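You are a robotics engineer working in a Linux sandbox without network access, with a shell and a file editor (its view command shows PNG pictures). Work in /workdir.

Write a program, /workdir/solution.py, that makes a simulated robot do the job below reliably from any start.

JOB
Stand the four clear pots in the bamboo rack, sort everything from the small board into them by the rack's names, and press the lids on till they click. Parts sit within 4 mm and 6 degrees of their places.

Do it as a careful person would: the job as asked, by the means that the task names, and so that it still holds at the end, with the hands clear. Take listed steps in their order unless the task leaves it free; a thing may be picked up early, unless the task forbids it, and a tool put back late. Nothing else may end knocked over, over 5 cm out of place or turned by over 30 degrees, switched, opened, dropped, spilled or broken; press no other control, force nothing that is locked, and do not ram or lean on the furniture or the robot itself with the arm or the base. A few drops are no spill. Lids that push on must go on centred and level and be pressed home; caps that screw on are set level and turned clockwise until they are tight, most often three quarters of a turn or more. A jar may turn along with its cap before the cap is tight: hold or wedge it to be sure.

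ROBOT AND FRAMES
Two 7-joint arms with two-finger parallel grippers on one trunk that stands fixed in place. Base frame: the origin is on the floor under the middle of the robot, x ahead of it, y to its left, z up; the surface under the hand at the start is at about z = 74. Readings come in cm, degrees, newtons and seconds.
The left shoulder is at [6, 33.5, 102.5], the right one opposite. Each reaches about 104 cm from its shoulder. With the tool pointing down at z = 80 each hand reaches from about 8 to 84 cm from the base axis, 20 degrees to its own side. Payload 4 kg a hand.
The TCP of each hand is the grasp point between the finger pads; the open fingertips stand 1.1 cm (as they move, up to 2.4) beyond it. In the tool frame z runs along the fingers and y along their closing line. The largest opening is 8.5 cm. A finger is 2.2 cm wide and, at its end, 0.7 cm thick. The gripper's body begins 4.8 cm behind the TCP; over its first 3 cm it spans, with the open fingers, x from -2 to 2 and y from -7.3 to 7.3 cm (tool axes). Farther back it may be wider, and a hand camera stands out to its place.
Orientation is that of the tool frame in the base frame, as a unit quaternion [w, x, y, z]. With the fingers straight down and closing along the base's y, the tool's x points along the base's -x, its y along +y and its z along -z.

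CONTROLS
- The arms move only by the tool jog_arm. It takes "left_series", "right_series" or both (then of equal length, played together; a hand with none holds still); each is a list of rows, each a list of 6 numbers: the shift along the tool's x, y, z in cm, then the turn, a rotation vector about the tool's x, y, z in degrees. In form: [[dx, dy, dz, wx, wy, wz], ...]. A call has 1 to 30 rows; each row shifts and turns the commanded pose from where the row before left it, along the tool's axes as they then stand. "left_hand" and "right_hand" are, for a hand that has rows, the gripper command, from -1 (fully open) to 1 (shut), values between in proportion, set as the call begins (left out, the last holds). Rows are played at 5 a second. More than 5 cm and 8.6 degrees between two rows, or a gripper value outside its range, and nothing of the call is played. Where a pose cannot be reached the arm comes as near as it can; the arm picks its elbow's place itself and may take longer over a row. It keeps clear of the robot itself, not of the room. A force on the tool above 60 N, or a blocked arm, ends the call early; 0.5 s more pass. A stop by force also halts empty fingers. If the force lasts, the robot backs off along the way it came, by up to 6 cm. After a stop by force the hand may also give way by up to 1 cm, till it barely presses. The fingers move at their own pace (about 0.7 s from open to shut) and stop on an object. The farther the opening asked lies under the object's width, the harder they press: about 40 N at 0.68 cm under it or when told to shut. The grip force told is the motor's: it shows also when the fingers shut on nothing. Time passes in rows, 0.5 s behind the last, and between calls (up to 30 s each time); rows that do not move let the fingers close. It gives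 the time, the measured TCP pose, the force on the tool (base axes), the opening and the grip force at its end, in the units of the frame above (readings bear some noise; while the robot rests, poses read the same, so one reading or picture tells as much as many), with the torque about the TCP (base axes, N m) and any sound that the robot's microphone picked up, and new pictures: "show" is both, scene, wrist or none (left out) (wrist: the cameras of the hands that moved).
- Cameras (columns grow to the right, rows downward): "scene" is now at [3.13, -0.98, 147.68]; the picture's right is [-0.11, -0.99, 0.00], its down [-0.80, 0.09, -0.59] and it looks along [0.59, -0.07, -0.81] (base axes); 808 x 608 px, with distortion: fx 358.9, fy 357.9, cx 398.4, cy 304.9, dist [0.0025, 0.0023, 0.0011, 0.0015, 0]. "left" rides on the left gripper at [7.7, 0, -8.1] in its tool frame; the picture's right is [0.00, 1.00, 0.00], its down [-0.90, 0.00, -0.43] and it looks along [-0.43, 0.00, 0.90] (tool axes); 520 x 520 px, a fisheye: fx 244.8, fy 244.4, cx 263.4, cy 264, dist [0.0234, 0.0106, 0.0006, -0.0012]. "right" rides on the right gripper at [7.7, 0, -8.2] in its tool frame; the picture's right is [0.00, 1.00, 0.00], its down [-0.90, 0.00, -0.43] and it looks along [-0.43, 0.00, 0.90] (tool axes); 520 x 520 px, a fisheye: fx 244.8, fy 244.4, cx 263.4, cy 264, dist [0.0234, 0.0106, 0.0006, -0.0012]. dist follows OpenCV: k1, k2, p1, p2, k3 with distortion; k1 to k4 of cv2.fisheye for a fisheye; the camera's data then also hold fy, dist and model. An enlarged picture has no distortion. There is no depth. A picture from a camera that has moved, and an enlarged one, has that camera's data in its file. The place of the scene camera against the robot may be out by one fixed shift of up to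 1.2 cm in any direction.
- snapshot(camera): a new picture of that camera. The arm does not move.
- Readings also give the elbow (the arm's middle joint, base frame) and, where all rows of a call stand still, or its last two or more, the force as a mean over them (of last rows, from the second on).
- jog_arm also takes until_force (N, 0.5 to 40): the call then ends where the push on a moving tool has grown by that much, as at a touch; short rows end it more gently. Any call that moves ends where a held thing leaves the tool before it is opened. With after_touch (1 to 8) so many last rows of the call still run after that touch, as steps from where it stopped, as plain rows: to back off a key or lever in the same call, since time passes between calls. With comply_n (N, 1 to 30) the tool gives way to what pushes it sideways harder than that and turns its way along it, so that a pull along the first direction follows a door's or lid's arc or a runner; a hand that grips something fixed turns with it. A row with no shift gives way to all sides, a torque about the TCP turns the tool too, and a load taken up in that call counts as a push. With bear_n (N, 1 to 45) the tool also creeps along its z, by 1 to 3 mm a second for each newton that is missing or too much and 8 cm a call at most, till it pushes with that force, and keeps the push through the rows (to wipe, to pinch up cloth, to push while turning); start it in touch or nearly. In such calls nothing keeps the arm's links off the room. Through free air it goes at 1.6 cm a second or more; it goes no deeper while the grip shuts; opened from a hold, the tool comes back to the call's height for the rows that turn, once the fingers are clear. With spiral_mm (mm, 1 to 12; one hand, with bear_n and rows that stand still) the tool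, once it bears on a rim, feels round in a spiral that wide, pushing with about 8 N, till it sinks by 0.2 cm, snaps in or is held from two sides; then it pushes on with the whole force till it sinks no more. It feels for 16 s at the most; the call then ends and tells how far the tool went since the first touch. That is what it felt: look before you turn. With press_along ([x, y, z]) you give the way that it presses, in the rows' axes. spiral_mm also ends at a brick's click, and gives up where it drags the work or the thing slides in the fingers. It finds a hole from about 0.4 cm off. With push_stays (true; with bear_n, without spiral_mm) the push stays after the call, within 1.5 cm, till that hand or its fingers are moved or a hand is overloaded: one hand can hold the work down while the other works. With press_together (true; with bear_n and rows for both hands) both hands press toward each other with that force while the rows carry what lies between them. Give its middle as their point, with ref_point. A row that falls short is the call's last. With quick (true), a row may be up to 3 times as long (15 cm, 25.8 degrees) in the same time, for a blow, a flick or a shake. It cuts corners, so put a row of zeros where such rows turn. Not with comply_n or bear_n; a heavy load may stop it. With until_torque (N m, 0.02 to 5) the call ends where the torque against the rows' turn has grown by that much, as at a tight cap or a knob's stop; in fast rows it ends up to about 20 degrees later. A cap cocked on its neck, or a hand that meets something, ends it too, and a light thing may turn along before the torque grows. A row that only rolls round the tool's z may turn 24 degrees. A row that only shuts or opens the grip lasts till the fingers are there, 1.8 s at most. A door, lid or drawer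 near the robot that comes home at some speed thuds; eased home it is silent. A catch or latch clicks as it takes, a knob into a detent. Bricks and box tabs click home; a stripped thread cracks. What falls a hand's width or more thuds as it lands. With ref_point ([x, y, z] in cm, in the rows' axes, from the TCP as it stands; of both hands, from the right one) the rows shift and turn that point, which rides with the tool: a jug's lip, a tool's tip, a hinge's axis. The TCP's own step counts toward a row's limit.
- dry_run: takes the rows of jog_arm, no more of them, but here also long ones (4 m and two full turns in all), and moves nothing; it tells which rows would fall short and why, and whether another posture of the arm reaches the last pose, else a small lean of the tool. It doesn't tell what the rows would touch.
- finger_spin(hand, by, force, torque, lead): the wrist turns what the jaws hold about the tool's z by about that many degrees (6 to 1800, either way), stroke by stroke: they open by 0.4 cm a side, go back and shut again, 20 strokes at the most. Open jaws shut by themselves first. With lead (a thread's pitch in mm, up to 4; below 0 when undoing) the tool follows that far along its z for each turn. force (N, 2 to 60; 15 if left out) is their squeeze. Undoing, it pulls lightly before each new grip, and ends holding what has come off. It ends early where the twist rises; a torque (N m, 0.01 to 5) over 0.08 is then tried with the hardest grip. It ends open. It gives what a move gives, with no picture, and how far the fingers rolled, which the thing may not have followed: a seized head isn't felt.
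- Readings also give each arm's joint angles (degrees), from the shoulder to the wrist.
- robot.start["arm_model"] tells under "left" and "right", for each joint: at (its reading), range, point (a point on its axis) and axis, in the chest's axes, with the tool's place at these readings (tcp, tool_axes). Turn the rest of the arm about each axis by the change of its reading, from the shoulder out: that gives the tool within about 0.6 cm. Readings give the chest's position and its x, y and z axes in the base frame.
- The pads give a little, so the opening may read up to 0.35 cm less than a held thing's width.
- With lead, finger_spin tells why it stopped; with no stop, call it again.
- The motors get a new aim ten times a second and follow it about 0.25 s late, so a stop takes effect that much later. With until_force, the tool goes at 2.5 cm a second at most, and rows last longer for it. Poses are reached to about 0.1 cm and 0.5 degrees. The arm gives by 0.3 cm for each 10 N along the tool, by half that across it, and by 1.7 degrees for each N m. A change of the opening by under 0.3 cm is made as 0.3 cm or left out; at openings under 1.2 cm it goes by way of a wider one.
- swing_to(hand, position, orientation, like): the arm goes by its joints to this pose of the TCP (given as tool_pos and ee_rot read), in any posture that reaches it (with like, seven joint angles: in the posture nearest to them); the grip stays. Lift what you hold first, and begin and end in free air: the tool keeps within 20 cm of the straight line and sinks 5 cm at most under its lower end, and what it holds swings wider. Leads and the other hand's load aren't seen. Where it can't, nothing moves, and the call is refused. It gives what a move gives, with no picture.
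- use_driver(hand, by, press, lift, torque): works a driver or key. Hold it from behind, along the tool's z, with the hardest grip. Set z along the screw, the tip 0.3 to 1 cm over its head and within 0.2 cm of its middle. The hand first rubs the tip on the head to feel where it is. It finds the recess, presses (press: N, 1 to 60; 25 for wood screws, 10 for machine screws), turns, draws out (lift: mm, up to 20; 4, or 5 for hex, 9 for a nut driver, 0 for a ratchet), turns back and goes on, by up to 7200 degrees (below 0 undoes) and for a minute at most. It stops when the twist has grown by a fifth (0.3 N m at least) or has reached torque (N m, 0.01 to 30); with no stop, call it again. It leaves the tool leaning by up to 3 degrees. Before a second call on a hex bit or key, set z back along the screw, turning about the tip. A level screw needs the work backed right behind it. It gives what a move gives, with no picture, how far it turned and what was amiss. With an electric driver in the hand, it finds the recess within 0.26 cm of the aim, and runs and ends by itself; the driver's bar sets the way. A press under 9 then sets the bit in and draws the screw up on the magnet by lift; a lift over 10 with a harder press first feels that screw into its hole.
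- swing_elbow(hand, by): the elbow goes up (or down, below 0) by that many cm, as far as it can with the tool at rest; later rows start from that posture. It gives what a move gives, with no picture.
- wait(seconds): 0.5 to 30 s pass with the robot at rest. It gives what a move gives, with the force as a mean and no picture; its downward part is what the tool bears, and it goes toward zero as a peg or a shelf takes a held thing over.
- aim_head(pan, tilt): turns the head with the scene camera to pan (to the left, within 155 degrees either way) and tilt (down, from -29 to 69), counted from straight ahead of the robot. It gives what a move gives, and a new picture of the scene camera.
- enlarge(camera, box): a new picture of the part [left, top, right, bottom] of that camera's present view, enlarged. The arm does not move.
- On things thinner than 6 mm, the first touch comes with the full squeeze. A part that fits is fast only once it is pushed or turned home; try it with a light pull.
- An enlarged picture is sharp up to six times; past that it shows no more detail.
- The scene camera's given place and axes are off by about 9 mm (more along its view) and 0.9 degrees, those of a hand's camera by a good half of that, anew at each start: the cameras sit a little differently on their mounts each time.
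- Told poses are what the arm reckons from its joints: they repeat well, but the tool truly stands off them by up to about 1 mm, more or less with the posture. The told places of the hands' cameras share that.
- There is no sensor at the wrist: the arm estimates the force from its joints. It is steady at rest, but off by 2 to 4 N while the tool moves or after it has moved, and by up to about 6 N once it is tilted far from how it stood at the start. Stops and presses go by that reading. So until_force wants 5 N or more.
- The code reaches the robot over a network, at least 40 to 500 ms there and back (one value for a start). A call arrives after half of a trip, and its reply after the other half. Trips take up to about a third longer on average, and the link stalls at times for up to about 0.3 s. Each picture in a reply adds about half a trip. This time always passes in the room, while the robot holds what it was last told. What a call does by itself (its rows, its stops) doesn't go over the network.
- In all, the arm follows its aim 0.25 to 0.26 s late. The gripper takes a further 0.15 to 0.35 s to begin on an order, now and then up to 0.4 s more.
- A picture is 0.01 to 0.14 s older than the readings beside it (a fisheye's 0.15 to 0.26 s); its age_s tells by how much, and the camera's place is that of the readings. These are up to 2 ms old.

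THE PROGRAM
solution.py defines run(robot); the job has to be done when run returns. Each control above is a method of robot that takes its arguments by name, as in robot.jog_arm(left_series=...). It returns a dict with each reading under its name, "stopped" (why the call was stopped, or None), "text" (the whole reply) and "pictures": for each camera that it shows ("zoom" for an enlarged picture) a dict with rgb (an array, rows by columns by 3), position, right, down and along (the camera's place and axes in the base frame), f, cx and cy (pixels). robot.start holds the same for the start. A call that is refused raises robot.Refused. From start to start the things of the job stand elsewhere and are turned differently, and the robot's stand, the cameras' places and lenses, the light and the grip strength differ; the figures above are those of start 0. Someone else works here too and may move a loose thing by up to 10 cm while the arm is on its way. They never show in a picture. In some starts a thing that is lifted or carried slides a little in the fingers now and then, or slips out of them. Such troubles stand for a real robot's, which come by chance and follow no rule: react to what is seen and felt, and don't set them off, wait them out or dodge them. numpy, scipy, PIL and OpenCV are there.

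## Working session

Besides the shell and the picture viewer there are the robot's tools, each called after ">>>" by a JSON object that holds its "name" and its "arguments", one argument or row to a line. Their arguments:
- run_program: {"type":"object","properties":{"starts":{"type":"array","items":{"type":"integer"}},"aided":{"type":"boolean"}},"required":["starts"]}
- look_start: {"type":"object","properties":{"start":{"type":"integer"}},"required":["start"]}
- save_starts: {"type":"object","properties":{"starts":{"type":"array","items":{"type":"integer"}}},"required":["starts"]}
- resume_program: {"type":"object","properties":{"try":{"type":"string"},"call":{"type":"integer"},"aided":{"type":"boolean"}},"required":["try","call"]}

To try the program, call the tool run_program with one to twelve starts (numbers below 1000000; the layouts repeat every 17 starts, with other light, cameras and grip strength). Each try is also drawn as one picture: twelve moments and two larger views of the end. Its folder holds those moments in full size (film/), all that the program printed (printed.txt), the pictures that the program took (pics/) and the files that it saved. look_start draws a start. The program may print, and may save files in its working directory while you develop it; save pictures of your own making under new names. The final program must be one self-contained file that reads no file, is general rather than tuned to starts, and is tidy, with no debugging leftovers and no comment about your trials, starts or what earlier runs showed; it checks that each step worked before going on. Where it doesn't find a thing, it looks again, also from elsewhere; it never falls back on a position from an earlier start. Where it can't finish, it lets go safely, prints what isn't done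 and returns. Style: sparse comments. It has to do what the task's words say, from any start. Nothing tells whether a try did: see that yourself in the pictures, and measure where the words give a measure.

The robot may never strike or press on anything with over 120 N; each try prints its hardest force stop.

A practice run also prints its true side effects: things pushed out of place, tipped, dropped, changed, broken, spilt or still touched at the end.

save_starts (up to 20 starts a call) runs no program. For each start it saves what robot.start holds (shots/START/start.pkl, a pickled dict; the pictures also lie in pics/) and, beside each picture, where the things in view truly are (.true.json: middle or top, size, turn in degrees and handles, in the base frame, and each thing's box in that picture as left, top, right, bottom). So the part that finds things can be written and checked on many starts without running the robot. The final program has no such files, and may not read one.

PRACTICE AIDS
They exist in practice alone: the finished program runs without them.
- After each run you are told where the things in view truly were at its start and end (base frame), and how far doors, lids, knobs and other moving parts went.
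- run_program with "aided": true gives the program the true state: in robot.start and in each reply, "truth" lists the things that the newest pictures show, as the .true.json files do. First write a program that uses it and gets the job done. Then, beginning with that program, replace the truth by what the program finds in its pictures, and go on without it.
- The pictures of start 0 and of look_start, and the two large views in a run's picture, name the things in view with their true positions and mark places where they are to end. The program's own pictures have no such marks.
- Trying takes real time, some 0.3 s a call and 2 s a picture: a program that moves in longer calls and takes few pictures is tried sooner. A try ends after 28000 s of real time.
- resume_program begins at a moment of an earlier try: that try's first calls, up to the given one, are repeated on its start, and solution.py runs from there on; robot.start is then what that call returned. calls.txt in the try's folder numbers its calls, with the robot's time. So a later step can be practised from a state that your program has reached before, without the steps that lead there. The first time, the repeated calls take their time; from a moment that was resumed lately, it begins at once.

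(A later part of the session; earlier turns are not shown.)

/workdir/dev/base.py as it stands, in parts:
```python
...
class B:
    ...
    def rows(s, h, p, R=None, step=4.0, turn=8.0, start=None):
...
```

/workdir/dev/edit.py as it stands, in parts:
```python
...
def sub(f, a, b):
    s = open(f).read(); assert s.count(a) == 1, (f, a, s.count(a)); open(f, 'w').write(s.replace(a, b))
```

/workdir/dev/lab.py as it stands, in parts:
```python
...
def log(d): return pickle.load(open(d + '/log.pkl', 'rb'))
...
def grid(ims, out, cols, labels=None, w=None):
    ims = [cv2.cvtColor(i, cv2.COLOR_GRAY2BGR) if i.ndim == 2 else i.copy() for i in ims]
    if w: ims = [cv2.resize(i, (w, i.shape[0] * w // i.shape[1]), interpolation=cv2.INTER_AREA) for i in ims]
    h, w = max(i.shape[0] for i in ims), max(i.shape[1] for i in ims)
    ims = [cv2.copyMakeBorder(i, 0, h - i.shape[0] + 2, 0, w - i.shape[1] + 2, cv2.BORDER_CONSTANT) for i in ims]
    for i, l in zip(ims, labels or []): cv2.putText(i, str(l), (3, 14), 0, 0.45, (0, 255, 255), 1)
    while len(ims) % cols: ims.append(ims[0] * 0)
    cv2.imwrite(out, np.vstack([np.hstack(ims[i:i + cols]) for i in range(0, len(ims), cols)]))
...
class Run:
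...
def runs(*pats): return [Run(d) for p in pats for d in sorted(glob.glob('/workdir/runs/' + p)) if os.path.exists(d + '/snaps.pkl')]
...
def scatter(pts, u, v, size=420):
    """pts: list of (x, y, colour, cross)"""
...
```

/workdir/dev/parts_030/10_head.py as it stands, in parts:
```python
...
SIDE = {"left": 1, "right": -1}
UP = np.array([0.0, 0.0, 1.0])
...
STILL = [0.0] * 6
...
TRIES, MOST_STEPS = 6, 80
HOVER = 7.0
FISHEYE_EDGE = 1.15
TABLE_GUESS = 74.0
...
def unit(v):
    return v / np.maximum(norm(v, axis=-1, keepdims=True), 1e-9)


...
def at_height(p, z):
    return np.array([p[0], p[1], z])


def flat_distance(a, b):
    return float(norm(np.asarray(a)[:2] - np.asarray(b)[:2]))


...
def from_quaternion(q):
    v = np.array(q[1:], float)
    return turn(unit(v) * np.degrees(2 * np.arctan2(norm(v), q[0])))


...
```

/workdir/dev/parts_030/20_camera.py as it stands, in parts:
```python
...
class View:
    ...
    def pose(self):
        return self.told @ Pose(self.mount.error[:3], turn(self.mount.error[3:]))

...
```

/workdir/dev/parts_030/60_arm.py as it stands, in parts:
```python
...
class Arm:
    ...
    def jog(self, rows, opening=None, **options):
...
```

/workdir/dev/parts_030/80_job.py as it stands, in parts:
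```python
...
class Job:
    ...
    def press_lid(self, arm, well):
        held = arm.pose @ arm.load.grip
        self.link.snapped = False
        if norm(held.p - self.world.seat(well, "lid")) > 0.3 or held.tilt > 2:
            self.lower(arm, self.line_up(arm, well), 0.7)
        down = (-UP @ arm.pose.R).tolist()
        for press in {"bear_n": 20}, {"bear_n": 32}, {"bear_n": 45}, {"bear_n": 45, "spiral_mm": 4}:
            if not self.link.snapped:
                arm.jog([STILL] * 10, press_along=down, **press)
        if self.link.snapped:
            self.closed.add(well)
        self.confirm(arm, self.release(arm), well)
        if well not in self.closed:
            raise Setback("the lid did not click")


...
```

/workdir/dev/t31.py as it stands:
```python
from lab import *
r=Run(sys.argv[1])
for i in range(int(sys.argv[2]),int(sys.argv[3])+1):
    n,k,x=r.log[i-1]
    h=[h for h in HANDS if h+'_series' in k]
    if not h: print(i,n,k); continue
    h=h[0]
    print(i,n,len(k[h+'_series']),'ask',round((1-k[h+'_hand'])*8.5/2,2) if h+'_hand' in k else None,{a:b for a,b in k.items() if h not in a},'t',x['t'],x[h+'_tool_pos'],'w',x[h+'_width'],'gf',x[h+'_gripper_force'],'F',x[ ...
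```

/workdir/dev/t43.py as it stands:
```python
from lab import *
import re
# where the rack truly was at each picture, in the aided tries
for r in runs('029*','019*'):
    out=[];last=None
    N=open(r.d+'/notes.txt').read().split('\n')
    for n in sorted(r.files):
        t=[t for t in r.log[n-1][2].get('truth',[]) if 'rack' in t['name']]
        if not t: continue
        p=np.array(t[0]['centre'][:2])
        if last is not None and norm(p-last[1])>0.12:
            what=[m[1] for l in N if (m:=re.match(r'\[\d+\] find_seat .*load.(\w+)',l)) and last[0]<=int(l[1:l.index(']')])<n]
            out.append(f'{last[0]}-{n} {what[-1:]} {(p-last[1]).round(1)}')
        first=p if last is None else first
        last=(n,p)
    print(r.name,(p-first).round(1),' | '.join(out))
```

>>> {"name": "run_program", "arguments": {
  "starts": [63,71],
  "aided": true
}}

```text
start 63: the program ran to its end; ended at 658 s after 269 calls; force stops 0; side effects: none; picture: runs/031_start63/film.png
truly, at the start (base frame, cm): bamboo prep rack middle [73.7, -4.9, 75.0], turned -91.0 degrees; prep pot middle [53.0, 11.2, 76.7], turned -86.0 degrees; prep pot middle [55.5, -1.2, 76.7], turned -88.0 degrees; prep pot middle [58.3, -13.7, 76.7], turned 178.0 degrees; prep pot middle [53.5, -28.2, 76.7], turned -83.0 degrees; small peeled onion middle [59.4, 42.0, 75.6], turned -163.0 degrees; small peeled onion middle [63.0, 35.3, 77.0], turned 24.0 degrees; small peeled onion middle [67.9, 21.7, 77.0], turned -10.0 degrees; small jalapeno middle [78.3, 39.4, 75.0], turned -156.0 degrees; small jalapeno middle [60.2, 28.5, 76.4], turned -73.0 degrees; thyme bunch middle [50.0, 31.8, 76.3], turned -67.0 degrees; scallion bunch middle [51.1, 22.0, 76.4], turned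 174.0 degrees; prep pot lid middle [53.2, -44.2, 75.6], turned -125.0 degrees; prep pot lid middle [68.0, -35.4, 75.6], turned 46.0 degrees; prep pot lid middle [86.9, -37.4, 75.6], turned 26.0 degrees; prep pot lid middle [85.7, 25.6, 75.6], turned 131.0 degrees
truly, at the end (base frame, cm): bamboo prep rack middle [74.9, -4.7, 75.0], turned -90.0 degrees; prep pot middle [76.3, 10.6, 77.3], turned -26.0 degrees; prep pot middle [76.2, 0.5, 77.3], turned -92.0 degrees; prep pot middle [76.1, -9.7, 77.3], turned 117.0 degrees; prep pot middle [76.1, -19.9, 77.3], turned -43.0 degrees; small peeled onion middle [74.8, 9.0, 76.7], turned 146.0 degrees; small peeled onion middle [78.5, 9.9, 76.6], turned 71.0 degrees; small jalapeno middle [75.7, 1.7, 76.0], turned 165.0 degrees; small jalapeno middle [77.7, -0.1, 76.0], turned -168.0 degrees; thyme bunch middle [76.3, -9.6, 75.9], turned 165.0 degrees; scallion bunch middle [76.2, -19.8, 76.0], turned 165.0 degrees; prep pot lid middle [76.1, -19.9, 81.1], turned -25.0 degrees; prep pot lid middle [76.2, 0.5, 81.1], turned 67.0 degrees; prep pot lid middle [76.1, -9.7, 81.1], turned 65.0 degrees; prep pot lid middle [76.3, 10.6, 81.1], turned 101.0 degrees; white pizza box right lid wing middle [54.2, 58.2, 74.1], turned to 0.0 degrees (shut 90.0, open 0.0)
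truly, parts that move: white pizza box right lid wing turns from 90 (shut) to 0 (open) degrees: 0 at the start, 0 to 0 on the way, 0 at the end; white pizza box lid flap turns from 90 (shut) to 0 (open) degrees: 0 at the start, 0 to 0 on the way, 0 at the end
The pots stand in the rack, filled and closed.
calls 269 t=656.4 real 664s cpu 151s

start 71: the program ran to its end; ended at 665 s after 296 calls; force stops 0; side effects: none; picture: runs/031_start71/film.png
truly, at the start (base frame, cm): bamboo prep rack middle [66.7, -5.9, 75.0], turned -92.0 degrees; prep pot middle [47.8, 12.9, 76.7], turned -100.0 degrees; prep pot middle [50.1, -0.7, 76.7], turned -164.0 degrees; prep pot middle [49.4, -14.3, 76.7], turned -87.0 degrees; prep pot middle [49.1, -26.0, 76.7], turned -88.0 degrees; small peeled onion middle [52.4, 43.1, 75.6], turned 109.0 degrees; small peeled onion middle [75.8, 36.8, 75.6], turned -18.0 degrees; small peeled onion middle [67.8, 27.1, 75.6], turned 135.0 degrees; small jalapeno middle [44.4, 39.0, 76.4], turned -95.0 degrees; small jalapeno middle [55.5, 26.9, 76.4], turned 43.0 degrees; thyme bunch middle [68.2, 36.2, 74.9], turned -79.0 degrees; scallion bunch middle [46.2, 28.1, 76.4], turned 54.0 degrees; prep pot lid middle [47.0, -39.7, 75.6], turned 126.0 degrees; prep pot lid middle [65.1, -39.3, 75.6], turned -88.0 degrees; prep pot lid middle [84.6, -33.6, 75.6], turned -95.0 degrees; prep pot lid middle [81.9, 25.6, 75.6], turned 130.0 degrees
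truly, at the end (base frame, cm): bamboo prep rack middle [67.6, -5.7, 75.0], turned -92.0 degrees; prep pot middle [69.3, 9.5, 77.3], turned -82.0 degrees; prep pot middle [69.1, -0.5, 77.3], turned 176.0 degrees; prep pot middle [68.7, -10.7, 77.3], turned -115.0 degrees; prep pot middle [68.3, -20.9, 77.3], turned -99.0 degrees; small peeled onion middle [68.0, 10.5, 76.6], turned -25.0 degrees; small peeled onion middle [68.9, 7.3, 76.6], turned -5.0 degrees; small jalapeno middle [68.6, -0.6, 76.0], turned -130.0 degrees; small jalapeno middle [71.0, -1.7, 76.1], turned 32.0 degrees; thyme bunch middle [69.2, -11.0, 75.9], turned -94.0 degrees; scallion bunch middle [68.7, -20.8, 76.0], turned 47.0 degrees; prep pot lid middle [68.3, -20.9, 81.1], turned 148.0 degrees; prep pot lid middle [68.7, -10.7, 81.1], turned -154.0 degrees; prep pot lid middle [69.1, -0.5, 81.1], turned -64.0 degrees; prep pot lid middle [69.3, 9.5, 81.1], turned 69.0 degrees; white pizza box lid flap middle [59.8, 47.4, 74.1], turned to 0.0 degrees (shut 90.0, open 0.0)
truly, parts that move: white pizza box lid flap turns from 90 (shut) to 0 (open) degrees: 0 at the start, 0 to 0 on the way, 0 at the end
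Setback: the lid slipped out of the fingers.
Setback: the lid has to be tried afresh.
Setback: the lid slipped out of the fingers.
Setback: the lid has to be tried afresh.
The pots stand in the rack, filled and closed.
calls 296 t=664.2 real 689s cpu 181s
```

```bash
cd /workdir/dev; cp final_030.py ../solution.py; sed -i "s/runs('029\*','019\*')/runs(*sys.argv[1:])/; s/>0.12/>0.05/" t43.py; python t43.py '031*'; python sumr.py '031*' | cut -c1-220; grep -n "feel\|squeeze" ../runs/031_start63/notes.txt | cut -c1-170 | head -40
```

```text
031s63 [1.2 0.2] 65-70 ['pot'] [ 0.  -0.1] | 97-102 ['onion'] [0.  0.1] | 206-214 ['lid'] [ 0.3 -0.1] | 223-231 ['lid'] [0.4 0.2] | 239-247 ['lid'] [0.4 0.1] | 255-263 ['lid'] [0.1 0. ]
031s71 [0.9 0.2] 57-62 ['pot'] [0.1 0. ] | 84-89 ['pot'] [0.  0.1] | 102-107 ['onion'] [ 0.1 -0.1] | 115-120 ['onion'] [0.1 0. ] | 235-243 ['lid'] [0.3 0.1] | 268-276 ['lid'] [0.2 0.1] | 284-291 ['lid'] [0.1 0. ]
== 031s63 269 calls
  onions ['r2.2/-144/z76.7', 'r2.4/69/z76.7', 'r2.3/-18/z76.6']
  presses 20 32! 20 32! 20 32! 20 32! | lid 0.28 0.34 0.36 0.36 | pot 0.60 0.55 0.54 0.51 | pieces 0.02 -0.04 0.05 -0.01 -0.02 0.10 -0.02
== 031s71 296 calls
  onions ['r1.4/148/z76.6', 'r2.4/-98/z76.6', 'r2.4/11/z76.6']
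  presses 20! 20 32! 20 32! 20! | lid 0.23 0.29 0.33 0.38 | pot 0.35 0.46 0.47 0.46 | pieces 0.01 0.07 1.06 -0.00 0.04 -0.02 0.03
   [198] STOPPED stopped in row 11 (left hand): the held thing left the tool; the commanded pose is now the measured one
   [200] press_lid (left, 0) SETBACK the lid slipped out of the fingers
   [250] HEARD thud
   [250] STOPPED stopped in row 4 (right hand): the held thing left the tool; the commanded pose is now the measured one
   [252] press_lid (right, 2) SETBACK the lid slipped out of the fingers
7:[32] feel ([49.35 13.39 79.03]y60r0p12) -> 0.02 at [49.34 13.4  79.05]y60r0p12 w2.30 gf0 F[-1.9 -1.1  1.5] 
11:[38] feel ([71.36  8.58 79.34]y120r-1p12) -> 0.60 at [71.39  8.57 79.93]y120r-1p12 w0.51 gf41 F[-1.6 -1.8  0.7] stop
18:[45] feel ([51.8  -3.34 79.03]y120r0p12) -> -0.00 at [51.82 -3.36 79.03]y120r-0p12 w2.21 gf0 F[-1.6 -1.6 -0.5] 
24:[53] feel ([71.22 -1.59 79.12]y120r-1p12) -> 0.55 at [71.3  -1.71 79.67]y120r-2p12 w0.58 gf41 F[-2.6 -1.3 -0.1] stop
31:[61] feel ([ 54.61 -15.85  79.03]y-60r-0p12) -> -0.05 at [ 54.65 -15.92  78.96]y-60r-0p12 w2.27 gf0 F[ 0.2  0.4 -0.5] 
35:[67] feel ([71.15 -8.34 79.31]y-120r0p12) -> 0.54 at [71.25 -8.33 79.85]y-120r1p12 w0.58 gf41 F[-0.6  1.1 -0.3] stop
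42:[74] feel ([ 49.76 -26.03  79.03]y-120) -> -0.04 at [ 49.8  -26.05  78.99]y-120 w2.21 gf0 F[1.2 0.8 0.2] 
46:[81] feel ([ 70.7  -21.01  79.29]y-80) -> 0.51 at [ 70.83 -21.08  79.81]y-80r2p-0 w0.48 gf40 F[0.5 1.9 1.6] stop
54:[93] feel ([68.16 22.13 78.52]y60) -> 0.02 at [68.1  22.19 78.54]y60 w5.18 gf0 F[-1.7  0.5  0. ] 
55:[94] squeeze (3.30) ->  at [68.11 22.19 78.59]y60 w3.04 gf8 F[-1.4 -0.9  1.4] 
58:[99] feel ([76.33  9.96 79.29]y150r-0p15) -> 0.02 at [76.28  9.92 79.31]y150r0p15 w3.04 gf8 F[-0.7 -1.   0.8] 
65:[106] feel ([63.52 34.94 78.52]y150) -> -0.02 at [63.55 34.98 78.5 ]y150 w5.28 gf0 F[-1.  -1.4 -0.2] 
66:[107] squeeze (3.30) ->  at [63.56 34.98 78.54]y150 w3.14 gf11 F[-1.  -1.5  0.5] 
69:[112] feel ([74.88 11.98 80.09]y105r-15p0) -> -0.04 at [74.86 11.97 80.05]y105r-15p0 w3.14 gf10 F[-3.5 -1.9 -1. ] 
76:[119] feel ([59.28 42.42 77.12]y105) -> -0.03 at [59.31 42.38 77.09]y105 w5.18 gf0 F[-1.7 -1.2  0.6] 
77:[120] squeeze (3.30) ->  at [59.31 42.38 77.12]y105 w3.14 gf12 F[-1.2 -1.2  1.2] 
80:[125] feel ([74.41 10.1  80.07]y30r-15p0) -> 0.05 at [74.31 10.07 80.12]y30r-15p0 w3.07 gf11 F[-1.9  0.3  2.1] 
87:[132] feel ([60.31 28.18 78.16]y155) -> -0.06 at [60.26 28.18 78.1 ]y155 w4.00 gf0 F[-2.  -1.7 -0.5] 
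88:[133] squeeze (2.10) ->  at [60.26 28.16 78.13]y155 w1.92 gf12 F[-1.8  0.   0.8] 
91:[139] feel ([75.97 -0.03 79.67]y60r-15p-0) -> -0.01 at [76.01  0.07 79.66]y60r-15p0 w1.92 gf12 F[-1.6 -3.1 -0.3] 
98:[146] feel ([78.   39.05 76.7 ]y70r0p-15) -> -0.06 at [77.97 39.03 76.63]y70r0p-15 w4.03 gf0 F[-2.6 -0.8  0.3] 
99:[147] squeeze (2.10) ->  at [77.98 39.   76.68]y70r-0p-16 w1.92 gf12 F[-1.9  0.9  1.2] 
102:[152] feel ([74.13  0.7  79.69]y15r0p-15) -> -0.02 at [74.13  0.67 79.67]y14r0p-15 w1.92 gf12 F[-2.1 -1.5 -0.4] 
110:[159] feel ([49.81 31.68 78.04]y160) -> -0.04 at [49.8  31.64 78.  ]y160 w4.32 gf0 F[-1.2 -1.3  0. ] 
111:[160] squeeze (2.40) ->  at [49.81 31.68 78.03]y160 w2.21 gf12 F[-0.4  0.   0.7] 
113:[164] feel ([51.3   6.01 76.48]y75) -> 0.12 at [51.26  6.04 76.6 ]y75 w2.21 gf12 F[-2.1 -2.3  1.3] stop
119:[171] feel ([51.26  5.72 76.64]y-110) -> 0.01 at [51.26  5.67 76.65]y-110 w4.29 gf0 F[-1.3  0.1  0. ] 
120:[172] squeeze (2.40) ->  at [51.27  5.68 76.63]y-110 w2.21 gf11 F[-1.4  0.8  0.6] 
123:[177] feel ([ 74.76 -10.21  78.86]y-150r0p15) -> 0.10 at [ 74.8  -10.21  78.96]y-150r-0p15 w2.18 gf11 F[-0.2  0.   0.3] 
130:[184] feel ([50.97 21.9  78.17]y-140r0p15) -> 0.07 at [51.01 21.87 78.24]y-140r0p15 w4.93 gf0 F[-0.3  0.8 -0.5] 
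131:[185] squeeze (3.00) ->  at [51.   21.88 78.25]y-140r0p15 w2.72 gf10 F[-0.3  0.9 -0.1] 
134:[190] feel ([ 75.02 -20.24  79.15]y-150r0p15) -> -0.02 at [ 75.05 -20.17  79.13]y-150r0p15 w2.72 gf10 F[-0.4 -0.4  0. ] 
142:[202] feel ([85.17 25.68 77.83]y165r0p24) -> -0.01 at [85.15 25.71 77.8 ]y165r0p24 w4.48 gf0 F[-1.2 -0.3  0.2] 
146:[208] feel ([74.83 10.84 83.03]y135r0p24) -> 0.28 at [74.83 10.77 83.31]y135r-0p24 w2.50 gf43 F[-3.  -2.3  2.3] 
154:[219] feel ([ 67.41 -35.58  77.83]y-165r-0p24) -> -0.03 at [ 67.49 -35.57  77.83]y-165r0p24 w4.54 gf0 F[-1.5  0.   1.4] 
158:[225] feel ([74.89 -0.2  83.04]y-145r-0p24) -> 0.34 at [74.88 -0.15 83.38]y-145r-1p24 w2.50 gf43 F[-0.2  0.4  1.5] stop
166:[235] feel ([ 86.34 -37.38  77.83]y180r0p24) -> 0.01 at [ 86.34 -37.33  77.84]y-180r-0p24 w4.51 gf0 F[-1.7 -0.9 -0.8] 
170:[241] feel ([ 75.06 -10.22  83.08]y-140r-0p24) -> 0.36 at [ 75.13 -10.22  83.44]y-140r-0p24 w2.50 gf43 F[ 0.3 -0.2  0.7] stop
178:[251] feel ([ 53.53 -43.76  77.81]y-128r-0p-18) -> -0.02 at [ 53.56 -43.73  77.78]y-128r0p-18 w4.48 gf0 F[ 0.1  1.3 -0.6] 
182:[257] feel ([ 75.18 -19.66  82.98]y-28r0p-18) -> 0.36 at [ 75.19 -19.74  83.34]y-28r0p-18 w2.50 gf43 F[ 0.4 -0.5  4.6] 
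```

```bash
cd /workdir/dev; python t31.py '031_start63' 207 214 | cut -c1-260; echo; python t31.py '031_start63' 224 231 | cut -c1-260;  echo; python t31.py '031_start63' 256 263 | cut -c1-260; echo; python t31.py '031_start71' 236 243 | cut -c1-260; python - <<'EOF'
from lab import *
r=Run('031_start63')
for i in (209,210): print(r.log[i-1][2]['text'][:900]); print()
EOF
```

```text
207 jog_arm 2 ask None {} t 529.0 [74.83, 10.83, 87.05] w 2.5 gf 42.5 F [-1.2, -2.6, -1.3] None 
208 jog_arm 10 ask None {'until_force': 6.0} t 531.7 [74.83, 10.77, 83.31] w 2.5 gf 43.1 F [-3.0, -2.3, 2.3] None 
209 jog_arm 10 ask None {'press_along': [-0.4036641123703777, 0.002225096610775995, 0.9149045487532063], 'bear_n': 20} t 534.4 [74.88, 10.72, 83.28] w 2.5 gf 42.9 F [-9.3, -0.2, 19.1] None 
210 jog_arm 10 ask None {'press_along': [-0.4036641123703777, 0.002225096610775995, 0.9149045487532063], 'bear_n': 32} t 537.1 [75.11, 10.68, 83.14] w 2.5 gf 43.4 F [-12.0, 1.0, 32.0] snap 
211 jog_arm 4 ask 4.1 {} t 540.0 [75.1, 10.71, 83.17] w 4.06 gf 0.2 F [-2.9, -1.4, -1.6] None 
212 jog_arm 3 ask None {} t 541.4 [74.93, 10.78, 86.17] w 4.06 gf 0.1 F [-1.1, -1.5, 1.1] None 
213 jog_arm 2 ask None {} t 542.5 [75.18, 10.67, 89.06] w 4.06 gf 0.0 F [-0.4, -2.3, -0.5] None 
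214 snapshot {'camera': 'left'}

224 jog_arm 2 ask None {} t 569.7 [74.88, -0.22, 87.06] w 2.5 gf 42.9 F [-0.4, 0.6, -0.1] None 
225 jog_arm 10 ask None {'until_force': 6.0} t 572.5 [74.88, -0.15, 83.38] w 2.5 gf 43.1 F [-0.2, 0.4, 1.5] None stopped in row 10 (right hand): the force on the tool changed by as mu
226 jog_arm 10 ask None {'press_along': [-0.40935151828616195, 0.01126071824094299, 0.9123072567405743], 'bear_n': 20} t 575.2 [75.09, -0.08, 83.3] w 2.5 gf 42.8 F [-6.5, -3.3, 19.4] None 
227 jog_arm 10 ask None {'press_along': [-0.40935151828616195, 0.01126071824094299, 0.9123072567405743], 'bear_n': 32} t 577.9 [75.34, 0.04, 83.16] w 2.5 gf 42.6 F [-9.4, -4.2, 31.5] snap 
228 jog_arm 4 ask 4.1 {} t 580.6 [75.32, 0.02, 83.18] w 4.06 gf 0.0 F [-0.8, 0.3, 0.4] None 
229 jog_arm 3 ask None {} t 581.9 [75.1, -0.08, 86.05] w 4.06 gf 0.0 F [-0.2, 0.7, 0.6] None 
230 jog_arm 2 ask None {} t 583.0 [75.36, 0.07, 88.99] w 4.13 gf 0.0 F [-0.4, 0.8, 0.2] None 
231 snapshot {'camera': 'right'}

256 jog_arm 2 ask None {} t 637.1 [75.24, -19.54, 87.09] w 2.5 gf 43.0 F [-0.1, -0.8, -0.7] None 
257 jog_arm 10 ask None {'until_force': 6.0} t 639.8 [75.19, -19.74, 83.34] w 2.5 gf 42.8 F [0.4, -0.5, 4.6] None 
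258 jog_arm 10 ask None {'press_along': [0.3127648148833334, -0.0014140127261144109, 0.9498295484659364], 'bear_n': 20} t 642.5 [75.35, -19.68, 83.3] w 2.5 gf 42.8 F [-4.9, -2.4, 20.0] None 
259 jog_arm 10 ask None {'press_along': [0.3127648148833334, -0.0014140127261144109, 0.9498295484659364], 'bear_n': 32} t 645.2 [75.53, -19.65, 83.16] w 2.5 gf 42.5 F [-9.5, -2.8, 31.0] snap 
260 jog_arm 4 ask 4.1 {} t 648.0 [75.51, -19.64, 83.18] w 4.06 gf 0.0 F [0.0, -0.6, -0.1] None 
261 jog_arm 3 ask None {} t 649.3 [75.3, -19.69, 86.26] w 4.06 gf 0.0 F [-1.3, -0.9, 0.9] None 
262 jog_arm 2 ask None {} t 650.4 [75.54, -19.67, 89.12] w 4.06 gf 0.0 F [0.4, -0.2, -0.5] None 
263 snapshot {'camera': 'right'}

236 jog_arm 2 ask None {} t 557.9 [68.16, -1.24, 87.08] w 2.49 gf 31.6 F [0.6, -2.5, -1.0] None 
237 jog_arm 10 ask None {'until_force': 6.0} t 560.5 [68.1, -1.18, 83.37] w 2.49 gf 31.8 F [0.3, -1.7, 1.8] None stopped in row 10 (right hand): the force on the tool changed by as mu
238 jog_arm 10 ask None {'press_along': [-0.4133797235179645, 0.0033323371637546395, 0.9105526342355166], 'bear_n': 20} t 563.0 [68.19, -1.13, 83.33] w 2.49 gf 31.7 F [-6.3, -6.2, 19.0] None 
239 jog_arm 10 ask None {'press_along': [-0.4133797235179645, 0.0033323371637546395, 0.9105526342355166], 'bear_n': 32} t 565.6 [68.37, -1.04, 83.22] w 2.49 gf 31.4 F [-9.4, -7.5, 30.9] snap 
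240 jog_arm 4 ask 4.09 {} t 568.2 [68.36, -1.08, 83.24] w 4.11 gf 0.1 F [0.7, -1.5, 0.8] None 
241 jog_arm 3 ask None {} t 569.3 [68.15, -1.06, 86.43] w 4.11 gf 0.1 F [1.0, -1.4, 0.1] None 
242 jog_arm 2 ask None {} t 570.3 [68.4, -1.07, 89.07] w 4.11 gf 0.0 F [1.4, -1.7, 0.2] None 
243 snapshot {'camera': 'right'}
t: 534.4
left_tool_pos: [74.88, 10.72, 83.28]
left_ee_rot: [0.08, 0.902, -0.375, 0.195]
left_wrist_force: [-9.3, -0.2, 19.1]
left_mean force: [-8.44, -0.54, 16.94]
left_wrist_torque: [0.17, -0.28, 0.18]
left_width: 2.5
left_gripper_force: 42.9
left_joint angles: [15.1, 54.1, 5.7, 66.0, -26.5, 42.0, 49.7]
left_elbow: [39.09, 24.7, 127.1]
right_tool_pos: [53.93, -33.88, 113.0]
right_ee_rot: [0.001, 0.383, 0.924, -0.001]
right_wrist_force: [-0.1, 0.7, 0.0]
right_mean force: [-0.17, 0.6, 0.04]
right_wrist_torque: [-0.12, 0.09, 0.05]
right_width: 3.55
right_gripper_force: 0.0
right_joint angles: [6.5, 23.3, 13.1, 61.9, -5.0, 95.3, 140.1]
right_elbow: [22.81, -31.61, 141.12]
left joints allow a turn about the tool's z of: [170.0, -240.0]
chest position: [-0.05, -0.01, 102.47]
chest axes: [[1.0, 0.0, 0.0007], [0.0, 1.0, 0.0], [-0.0007, 0.0, 1.0]]
head pan, tilt: [0.0, 50.0]

t: 537.1
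left_tool_pos: [75.11, 10.68, 83.14]
left_ee_rot: [0.078, 0.901, -0.375, 0.204]
left_wrist_force: [-12.0, 1.0, 32.0]
left_mean force: [-12.03, 1.05, 29.48]
left_wrist_torque: [0.0, -0.34, 0.12]
left_width: 2.5
left_gripper_force: 43.4
left_joint angles: [14.8, 54.1, 5.2, 66.8, -26.8, 40.2, 50.3]
left_elbow: [39.1, 24.8, 127.1]
right_tool_pos: [53.9, -33.88, 113.02]
right_ee_rot: [0.001, 0.383, 0.924, -0.001]
right_wrist_force: [-0.2, 0.6, 0.1]
right_mean force: [-0.15, 0.59, 0.06]
right_wrist_torque: [-0.11, 0.07, 0.05]
right_width: 3.55
right_gripper_force: 0.0
right_joint angles: [6.5, 23.3, 13.1, 61.9, -5.0, 95.3, 140.1]
right_elbow: [22.81, -31.61, 141.12]
left joints allow a turn about the tool's z of: [170.0, -240.0]
chest position: [-0.09, -0.01, 102.47]
chest axes: [[1.0, 0.0, 0.001], [0.0, 1.0, 0.0], [-0.001, 0.0, 1.0]]
head pan, tilt: [0.0, 50.0]
heard: snap
```

```bash
cd /workdir/dev; cat > t44.py <<'EOF'
from lab import *
P=[];Q=[];rows=[]
for r in runs(*sys.argv[1:]):
    for i,(n,k,x) in enumerate(r.log):
        if k.get('bear_n')!=20 or not x: continue
        h='left' if 'left_series' in k else 'right'
        p=np.array(x[h+'_tool_pos']); R=from_quaternion(x[h+'_ee_rot']); rad=unit(at_height(p-[6,33.5*SIDE[h],0],0)); tan=np.cross(UP,rad)
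        F0=np.array(r.log[i-3][2].get(h+'_wrist_force') or r.log[i-2][2][h+'_wrist_force'])
        F=np.array(x[h+'_wrist_force'])-F0
        j=i
        while 'bear_n' in r.log[j+1][1]: j+=1
        mv=np.array(r.log[j][2][h+'_tool_pos'])-r.log[i-1][2][h+'_tool_pos']
        reach=flat_distance(p,[6,33.5*SIDE[h]]); lean=R[:,2]@rad
        rows.append((reach,lean,-F@rad/F[2],-F@tan/F[2],mv@rad,mv@tan,r.log[j][1]['bear_n']))
        P.append((reach,rows[-1][2],(0,0,255) if lean>0.1 else (200,0,0),False)); Q.append((reach,rows[-1][4],(0,0,255) if lean>0.1 else (200,0,0),False))
A=np.array(rows); print(len(A),'mean',A.mean(0),'sd',A.std(0))
if len(A)<30: print(A)
grid([scatter(P,'reach','outward/down',600),scatter(Q,'reach','outward move',600)],'m0.png',2)
EOF
python t44.py '019*' '028*' '029*' '031*'
```

```text
121 mean [61.65  0.1   0.25 -0.01  0.16 -0.01 27.26] sd [6.11 0.13 0.07 0.06 0.09 0.04 6.31]
```

View /workdir/dev/m0.png

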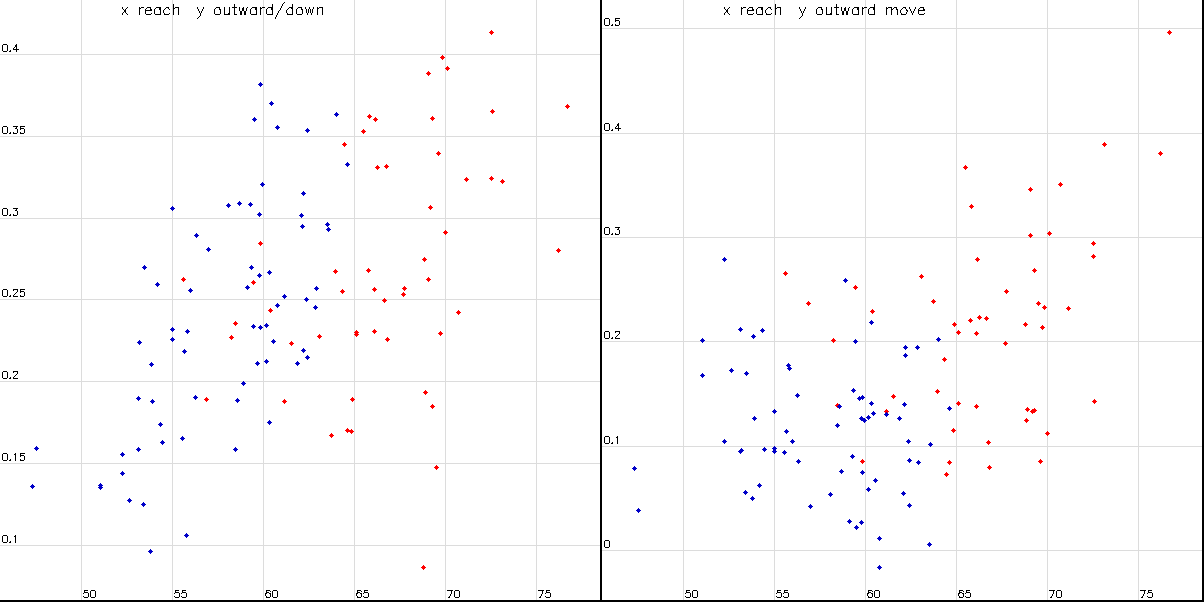

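```bash
cd /workdir/dev; python - <<'EOF'
from edit import *
sub('80_job.py', """        down = (-UP @ arm.pose.R).tolist()
        for press in {"bear_n": 20}, {"bear_n": 32}, {"bear_n": 45}, {"bear_n": 45, "spiral_mm": 4}:
            if not self.link.snapped:
                arm.jog([STILL] * 10, press_along=down, **press)
""", """        # The arm gives outward under a push, so the push leans inward to bear straight down.
        down = unit(PRESS_LEAN * unit(at_height(arm.shoulder - arm.pose.p, 0)) - UP)
        for press in {"bear_n": 20}, {"bear_n": 32}, {"bear_n": 45}, {"bear_n": 45, "spiral_mm": 4}:
            if not self.link.snapped:
                arm.jog([STILL] * 10, press_along=(down @ arm.pose.R).tolist(), **press)
""")
sub('10_head.py', "HOVER = 7.0\n", "HOVER, PRESS_LEAN = 7.0, 0.2\n")
EOF
./build.sh
```

```text
1869 ../solution.py
```

>>> {"name": "run_program", "arguments": {
  "starts": [63,71,72,68],
  "aided": true
}}

```text
start 63: the program ran to its end; ended at 673 s after 280 calls; force stops 0; side effects: none; picture: runs/032_start63/film.png
truly, at the start (base frame, cm): bamboo prep rack middle [73.7, -4.9, 75.0], turned -91.0 degrees; prep pot middle [53.0, 11.2, 76.7], turned -86.0 degrees; prep pot middle [55.5, -1.2, 76.7], turned -88.0 degrees; prep pot middle [58.3, -13.7, 76.7], turned 178.0 degrees; prep pot middle [53.5, -28.2, 76.7], turned -83.0 degrees; small peeled onion middle [59.4, 42.0, 75.6], turned -163.0 degrees; small peeled onion middle [63.0, 35.3, 77.0], turned 24.0 degrees; small peeled onion middle [67.9, 21.7, 77.0], turned -10.0 degrees; small jalapeno middle [78.3, 39.4, 75.0], turned -156.0 degrees; small jalapeno middle [60.2, 28.5, 76.4], turned -73.0 degrees; thyme bunch middle [50.0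, 31.8, 76.3], turned -67.0 degrees; scallion bunch middle [51.1, 22.0, 76.4], turned 174.0 degrees; prep pot lid middle [53.2, -44.2, 75.6], turned -125.0 degrees; prep pot lid middle [68.0, -35.4, 75.6], turned 46.0 degrees; prep pot lid middle [86.9, -37.4, 75.6], turned 26.0 degrees; prep pot lid middle [85.7, 25.6, 75.6], turned 131.0 degrees
truly, at the end (base frame, cm): bamboo prep rack middle [73.8, -4.9, 75.0], turned -91.0 degrees; prep pot middle [75.3, 10.4, 77.3], turned -27.0 degrees; prep pot middle [75.1, 0.2, 77.3], turned -92.0 degrees; prep pot middle [75.0, -10.1, 77.3], turned 126.0 degrees; prep pot middle [74.9, -20.1, 77.3], turned -41.0 degrees; small peeled onion middle [73.3, 9.0, 76.7], turned 119.0 degrees; small peeled onion middle [77.3, 9.5, 76.6], turned 75.0 degrees; small jalapeno middle [74.1, 2.2, 76.1], turned -179.0 degrees; small jalapeno middle [76.6, -0.1, 76.0], turned -160.0 degrees; thyme bunch middle [75.5, -10.1, 75.9], turned 165.0 degrees; scallion bunch middle [75.0, -20.0, 76.0], turned 166.0 degrees; prep pot lid middle [74.9, -20.1, 81.1], turned -25.0 degrees; prep pot lid middle [75.1, 0.2, 81.1], turned 66.0 degrees; prep pot lid middle [75.0, -10.1, 81.1], turned 75.0 degrees; prep pot lid middle [75.3, 10.4, 81.1], turned 97.0 degrees; white pizza box right lid wing middle [54.2, 58.2, 74.1], turned to 0.0 degrees (shut 90.0, open 0.0)
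truly, parts that move: white pizza box right lid wing turns from 90 (shut) to 0 (open) degrees: 0 at the start, 0 to 0 on the way, 0 at the end; white pizza box lid flap turns from 90 (shut) to 0 (open) degrees: 0 at the start, 0 to 0 on the way, 0 at the end
The pots stand in the rack, filled and closed.
calls 280 t=672.0 real 738s cpu 156s

start 71: the program ran to its end; ended at 655 s after 277 calls; force stops 0; side effects: none; picture: runs/032_start71/film.png
truly, at the start (base frame, cm): bamboo prep rack middle [66.7, -5.9, 75.0], turned -92.0 degrees; prep pot middle [47.8, 12.9, 76.7], turned -100.0 degrees; prep pot middle [50.1, -0.7, 76.7], turned -164.0 degrees; prep pot middle [49.4, -14.3, 76.7], turned -87.0 degrees; prep pot middle [49.1, -26.0, 76.7], turned -88.0 degrees; small peeled onion middle [52.4, 43.1, 75.6], turned 109.0 degrees; small peeled onion middle [75.8, 36.8, 75.6], turned -18.0 degrees; small peeled onion middle [67.8, 27.1, 75.6], turned 135.0 degrees; small jalapeno middle [44.4, 39.0, 76.4], turned -95.0 degrees; small jalapeno middle [55.5, 26.9, 76.4], turned 43.0 degrees; thyme bunch middle [68.2, 36.2, 74.9], turned -79.0 degrees; scallion bunch middle [46.2, 28.1, 76.4], turned 54.0 degrees; prep pot lid middle [47.0, -39.7, 75.6], turned 126.0 degrees; prep pot lid middle [65.1, -39.3, 75.6], turned -88.0 degrees; prep pot lid middle [84.6, -33.6, 75.6], turned -95.0 degrees; prep pot lid middle [81.9, 25.6, 75.6], turned 130.0 degrees
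truly, at the end (base frame, cm): bamboo prep rack middle [66.9, -5.9, 75.0], turned -92.0 degrees; prep pot middle [68.8, 9.4, 77.3], turned -74.0 degrees; prep pot middle [68.4, -0.7, 77.3], turned 175.0 degrees; prep pot middle [68.0, -11.1, 77.3], turned -116.0 degrees; prep pot middle [67.6, -21.2, 77.3], turned -99.0 degrees; small peeled onion middle [67.4, 9.8, 76.6], turned 7.0 degrees; small peeled onion middle [69.7, 7.5, 76.7], turned 64.0 degrees; small jalapeno middle [68.1, -1.2, 76.0], turned -83.0 degrees; small jalapeno middle [69.6, -0.1, 76.0], turned 92.0 degrees; thyme bunch middle [68.9, -11.3, 75.9], turned -77.0 degrees; scallion bunch middle [67.8, -21.6, 76.0], turned 46.0 degrees; prep pot lid middle [67.6, -21.2, 81.1], turned 86.0 degrees; prep pot lid middle [68.0, -11.1, 81.1], turned -8.0 degrees; prep pot lid middle [68.4, -0.7, 81.1], turned -44.0 degrees; prep pot lid middle [68.8, 9.4, 81.1], turned 81.0 degrees; white pizza box lid flap middle [59.8, 47.4, 74.1], turned to 0.0 degrees (shut 90.0, open 0.0)
truly, parts that move: white pizza box lid flap turns from 90 (shut) to 0 (open) degrees: 0 at the start, 0 to 0 on the way, 0 at the end; white pizza box right lid wing turns from 90 (shut) to 0 (open) degrees: 0 at the start, 0 to 0 on the way, 0 at the end
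Setback: the onion slipped out of the fingers.
Setback: the onion has to be tried afresh.
The pots stand in the rack, filled and closed.
calls 277 t=655.1 real 739s cpu 198s

start 72: the program ran to its end; ended at 771 s after 271 calls; force stops 0; side effects: none; picture: runs/032_start72/film.png
truly, at the start (base frame, cm): bamboo prep rack middle [55.3, -15.8, 75.0], turned -102.0 degrees; prep pot middle [38.2, 1.2, 76.7], turned -91.0 degrees; prep pot middle [37.3, -10.1, 76.7], turned -84.0 degrees; prep pot middle [37.8, -22.1, 76.7], turned -87.0 degrees; prep pot middle [37.3, -38.5, 76.7], turned -85.0 degrees; small peeled onion middle [54.1, 30.4, 75.6], turned 85.0 degrees; small peeled onion middle [70.0, 23.1, 75.6], turned -110.0 degrees; small peeled onion middle [61.9, 24.2, 75.6], turned 171.0 degrees; small jalapeno middle [53.0, 18.0, 76.4], turned -33.0 degrees; small jalapeno middle [44.0, 10.5, 76.4], turned 87.0 degrees; thyme bunch middle [36.0, 26.2, 76.3], turned 114.0 degrees; scallion bunch middle [33.1, 11.6, 75.2], turned -112.0 degrees; prep pot lid middle [38.8, -52.5, 75.6], turned 75.0 degrees; prep pot lid middle [51.5, -45.8, 75.6], turned -87.0 degrees; prep pot lid middle [64.7, -48.6, 75.6], turned -170.0 degrees; prep pot lid middle [74.0, 13.4, 75.6], turned 174.0 degrees
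truly, at the end (base frame, cm): bamboo prep rack middle [55.3, -15.7, 75.0], turned -102.0 degrees; prep pot middle [59.6, -0.8, 77.3], turned -124.0 degrees; prep pot middle [57.3, -10.8, 77.3], turned -95.0 degrees; prep pot middle [55.2, -20.9, 77.3], turned -98.0 degrees; prep pot middle [53.2, -30.8, 77.3], turned -85.0 degrees; small peeled onion middle [58.0, -0.2, 76.6], turned 175.0 degrees; small jalapeno middle [57.6, -11.1, 76.0], turned 8.0 degrees; small jalapeno middle [56.0, -10.0, 76.0], turned -6.0 degrees; thyme bunch middle [55.5, -20.4, 76.0], turned 37.0 degrees; scallion bunch middle [53.7, -30.2, 76.2], turned -149.0 degrees; prep pot lid middle [53.2, -30.8, 81.1], turned 72.0 degrees; prep pot lid middle [57.3, -10.8, 81.1], turned -117.0 degrees; prep pot lid middle [55.2, -20.9, 81.1], turned -180.0 degrees; prep pot lid middle [59.6, -0.8, 81.1], turned 124.0 degrees; white pizza box lid middle [49.8, 48.5, 74.1], turned to 0.0 degrees (shut 90.0, open 0.0); white pizza box lid flap middle [49.8, 37.4, 74.1], turned to 0.0 degrees (shut 90.0, open 0.0)
truly, parts that move: white pizza box lid turns from 90 (shut) to 0 (open) degrees: 0 at the start, 0 to 0 on the way, 0 at the end; white pizza box lid flap turns from 90 (shut) to 0 (open) degrees: 0 at the start, 0 to 0 on the way, 0 at the end
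The pots stand in the rack, filled and closed.
calls 271 t=769.7 real 874s cpu 255s

start 68: the program ran to its end; ended at 708 s after 270 calls; force stops 0; side effects: none; picture: runs/032_start68/film.png
truly, at the start (base frame, cm): bamboo prep rack middle [60.9, -12.9, 75.0], turned -80.0 degrees; prep pot middle [42.0, 6.4, 76.7], turned -80.0 degrees; prep pot middle [44.5, -7.8, 76.7], turned -178.0 degrees; prep pot middle [43.0, -19.6, 76.7], turned 93.0 degrees; prep pot middle [40.0, -31.6, 76.7], turned 3.0 degrees; small peeled onion middle [64.5, 30.3, 75.6], turned 104.0 degrees; small peeled onion middle [43.8, 37.2, 75.6], turned 28.0 degrees; small peeled onion middle [60.0, 9.9, 75.5], turned 70.0 degrees; small jalapeno middle [57.0, 35.8, 75.1], turned -157.0 degrees; small jalapeno middle [54.0, 22.7, 76.4], turned 123.0 degrees; thyme bunch middle [38.4, 29.8, 74.9], turned -142.0 degrees; scallion bunch middle [39.8, 19.2, 76.4], turned -26.0 degrees; prep pot lid middle [45.3, -45.3, 75.6], turned -107.0 degrees; prep pot lid middle [61.9, -44.3, 75.6], turned 74.0 degrees; prep pot lid middle [76.1, -45.3, 75.6], turned 167.0 degrees; prep pot lid middle [85.2, 21.9, 75.6], turned -103.0 degrees
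truly, at the end (base frame, cm): bamboo prep rack middle [60.9, -12.7, 75.0], turned -80.0 degrees; prep pot middle [59.5, 2.6, 77.3], turned -111.0 degrees; prep pot middle [61.3, -7.5, 77.3], turned 172.0 degrees; prep pot middle [62.9, -17.5, 77.3], turned 93.0 degrees; prep pot middle [64.6, -27.8, 77.3], turned -46.0 degrees; small peeled onion middle [60.3, 0.5, 76.6], turned 41.0 degrees; small peeled onion middle [57.5, 3.2, 76.6], turned 92.0 degrees; small jalapeno middle [59.9, -8.1, 76.1], turned 77.0 degrees; small jalapeno middle [62.5, -8.2, 76.0], turned 39.0 degrees; thyme bunch middle [62.9, -17.0, 75.9], turned 46.0 degrees; scallion bunch middle [64.6, -27.0, 76.0], turned 31.0 degrees; prep pot lid middle [61.3, -7.5, 81.1], turned -127.0 degrees; prep pot lid middle [62.9, -17.5, 81.1], turned 64.0 degrees; prep pot lid middle [64.6, -27.8, 81.1], turned -113.0 degrees; prep pot lid middle [59.5, 2.6, 81.1], turned -164.0 degrees; white pizza box lid flap middle [54.8, 42.4, 74.1], turned to 0.0 degrees (shut 90.0, open 0.0)
truly, parts that move: white pizza box lid flap turns from 90 (shut) to 0 (open) degrees: 0 at the start, 0 to 0 on the way, 0 at the end
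The pots stand in the rack, filled and closed.
calls 270 t=707.3 real 826s cpu 244s
```

```bash
cd /workdir/dev; python t44.py '032*'; python sumr.py '032*' | cut -c1-200; python - <<'EOF'
from lab import *
r=Run('032_start71')
N=open(r.d+'/notes.txt').read().split('\n')
i=[i for i,l in enumerate(N) if 'slipped' in l][0]
print('\n'.join(l[:200] for l in N[i-5:i+9]))
EOF
```

```text
16 mean [63.41  0.16  0.09 -0.    0.02  0.   25.25] sd [7.71 0.15 0.07 0.05 0.05 0.03 5.95]
[[72.63  0.38  0.14  0.01  0.02 -0.07 32.  ]
 [76.34  0.41  0.05 -0.04 -0.09  0.01 32.  ]
 [72.25  0.37  0.16 -0.04  0.05  0.09 32.  ]
 [69.68  0.26  0.1   0.06  0.05 -0.03 32.  ]
 [61.59  0.25  0.01 -0.02  0.03  0.03 20.  ]
 [61.06  0.01  0.08  0.11  0.04  0.04 32.  ]
 [59.09  0.    0.06  0.02  0.    0.01 20.  ]
 [58.61  0.08  0.01 -0.04  0.1  -0.01 32.  ]
 [66.97  0.24  0.18  0.1  -0.03 -0.04 20.  ]
 [69.98  0.31 -0.01 -0.04  0.04  0.01 32.  ]
 [65.77  0.14  0.2   0.03 -0.03 -0.01 20.  ]
 [62.8   0.    0.05 -0.06 -0.04  0.01 20.  ]
 [63.5   0.11  0.18  0.02  0.02 -0.02 20.  ]
 [56.09  0.01  0.09 -0.06  0.06  0.02 20.  ]
 [50.88  0.02  0.09 -0.    0.01  0.03 20.  ]
 [47.29 -0.05  0.02 -0.04  0.04 -0.01 20.  ]]
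== 032s63 280 calls
  onions ['r1.7/-152/z76.7', 'r2.5/69/z76.6', 'r2.5/-19/z76.6']
  presses 20 32! 20 32! 20 32! 20 32! | lid 0.26 0.36 0.36 0.34 | pot 0.46 0.55 0.58 0.45 | pieces -0.01 -0.04 0.16 0.07 -0.01 -0.13 -0.09
== 032s68 270 calls
  onions ['r1.6/-64/z76.6', 'r2.3/150/z76.6', 'r2.7/51/z76.5']
  presses 20! 20 32! 20! 20 32! | lid 0.39 0.33 0.35 0.33 | pot 0.47 0.42 0.62 0.39 | pieces 0.00 -0.09 0.02 0.03 0.09 -0.06 -0.06
== 032s71 277 calls
  onions ['r2.1/147/z76.6', 'r1.8/-57/z76.7', 'r2.6/44/z76.6']
  presses 20! 20 32! 20! 20! | lid 0.20 0.31 0.30 0.30 | pot 0.94 0.51 0.47 0.52 | pieces 0.05 -0.05 -0.12 -0.06 0.01 -0.05 -0.08
   [114] STOPPED stopped in row 11 (left hand): the held thing left the tool; the commanded pose is now the measured one
   [116] sort_piece (left, 0) SETBACK the onion slipped out of the fingers
== 032s72 271 calls
  onions ['r2.3/147/z76.6', 'r1.7/-67/z76.6', 'r2.5/60/z76.6']
  presses 20! 20! 20! 20! | lid 0.38 0.40 0.39 0.44 | pot 0.45 0.53 0.55 0.58 | pieces -0.07 0.02 0.05 -0.05 -0.02 -0.10 -0.01
   [192] STOPPED stopped in row 4 (right hand): the held thing left the tool; the commanded pose is now the measured one
[109] locate (onion@[75.54 36.6  75.64]yaw0) ->  onion@[75.75 36.49 75.64]yaw-0 err[-0.05 -0.31] z75.6 t0
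[109] choose (onion@[75.75 36.49 75.64]yaw-0, .., (left)) -> (left, <c0.7 [75.85 36.59 77.22]y45r0p-15 o5.2>) 
[111] feel ([75.85 36.59 77.22]y45r0p-15) -> -0.05 at [75.82 36.67 77.18]y45r-0p-15 w5.19 gf0 F[-1.   2.3 -1. ] 
[112] squeeze (3.30) ->  at [75.82 36.67 77.21]y45r-0p-15 w3.08 gf11 F[-0.9  2.2 -0.8] 
[114] STOPPED stopped in row 11 (left hand): the held thing left the tool; the commanded pose is now the measured one
[116] carry (left, ..) SETBACK the onion slipped out of the fingers
[116] sort_piece (left, 0) SETBACK the onion slipped out of the fingers
[116] do (onion, 0) SETBACK the onion has to be tried afresh
[123] survey () -> view table 74.04 rack@[66.84 -5.93 76.04]yaw-92 err[-0.06 -0.13] z75.0 t0; pot@[68.63  9.43 79.94]tilt0 err[ 0.03 -0.07] z77.3 t0; pot@[68.23 -0.63 79.94]tilt0 err[ 0.03 -0.03] z77.
[123] choose (onion@[71.45 19.13 75.64]yaw0, ..) -> (left, <c0.5 [71.55 19.24 77.22]y45r0p-15 o5.2>) 
[125] locate (onion@[71.45 19.13 75.64]yaw0) ->  onion@[71.65 19.02 75.64]yaw-0 err[-0.05 -0.18] z75.6 t0
[125] choose (onion@[71.65 19.02 75.64]yaw-0, .., (left)) -> (left, <c0.6 [71.75 19.12 77.22]y45r0p-15 o5.2>) 
[127] feel ([71.75 19.12 77.22]y45r0p-15) -> -0.07 at [71.79 19.2  77.17]y45r0p-15 w5.19 gf0 F[-1.7  1.7 -1.7] 
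[128] squeeze (3.30) ->  at [71.79 19.21 77.16]y45r0p-15 w2.99 gf8 F[-1.7  1.7 -1.6] 
```

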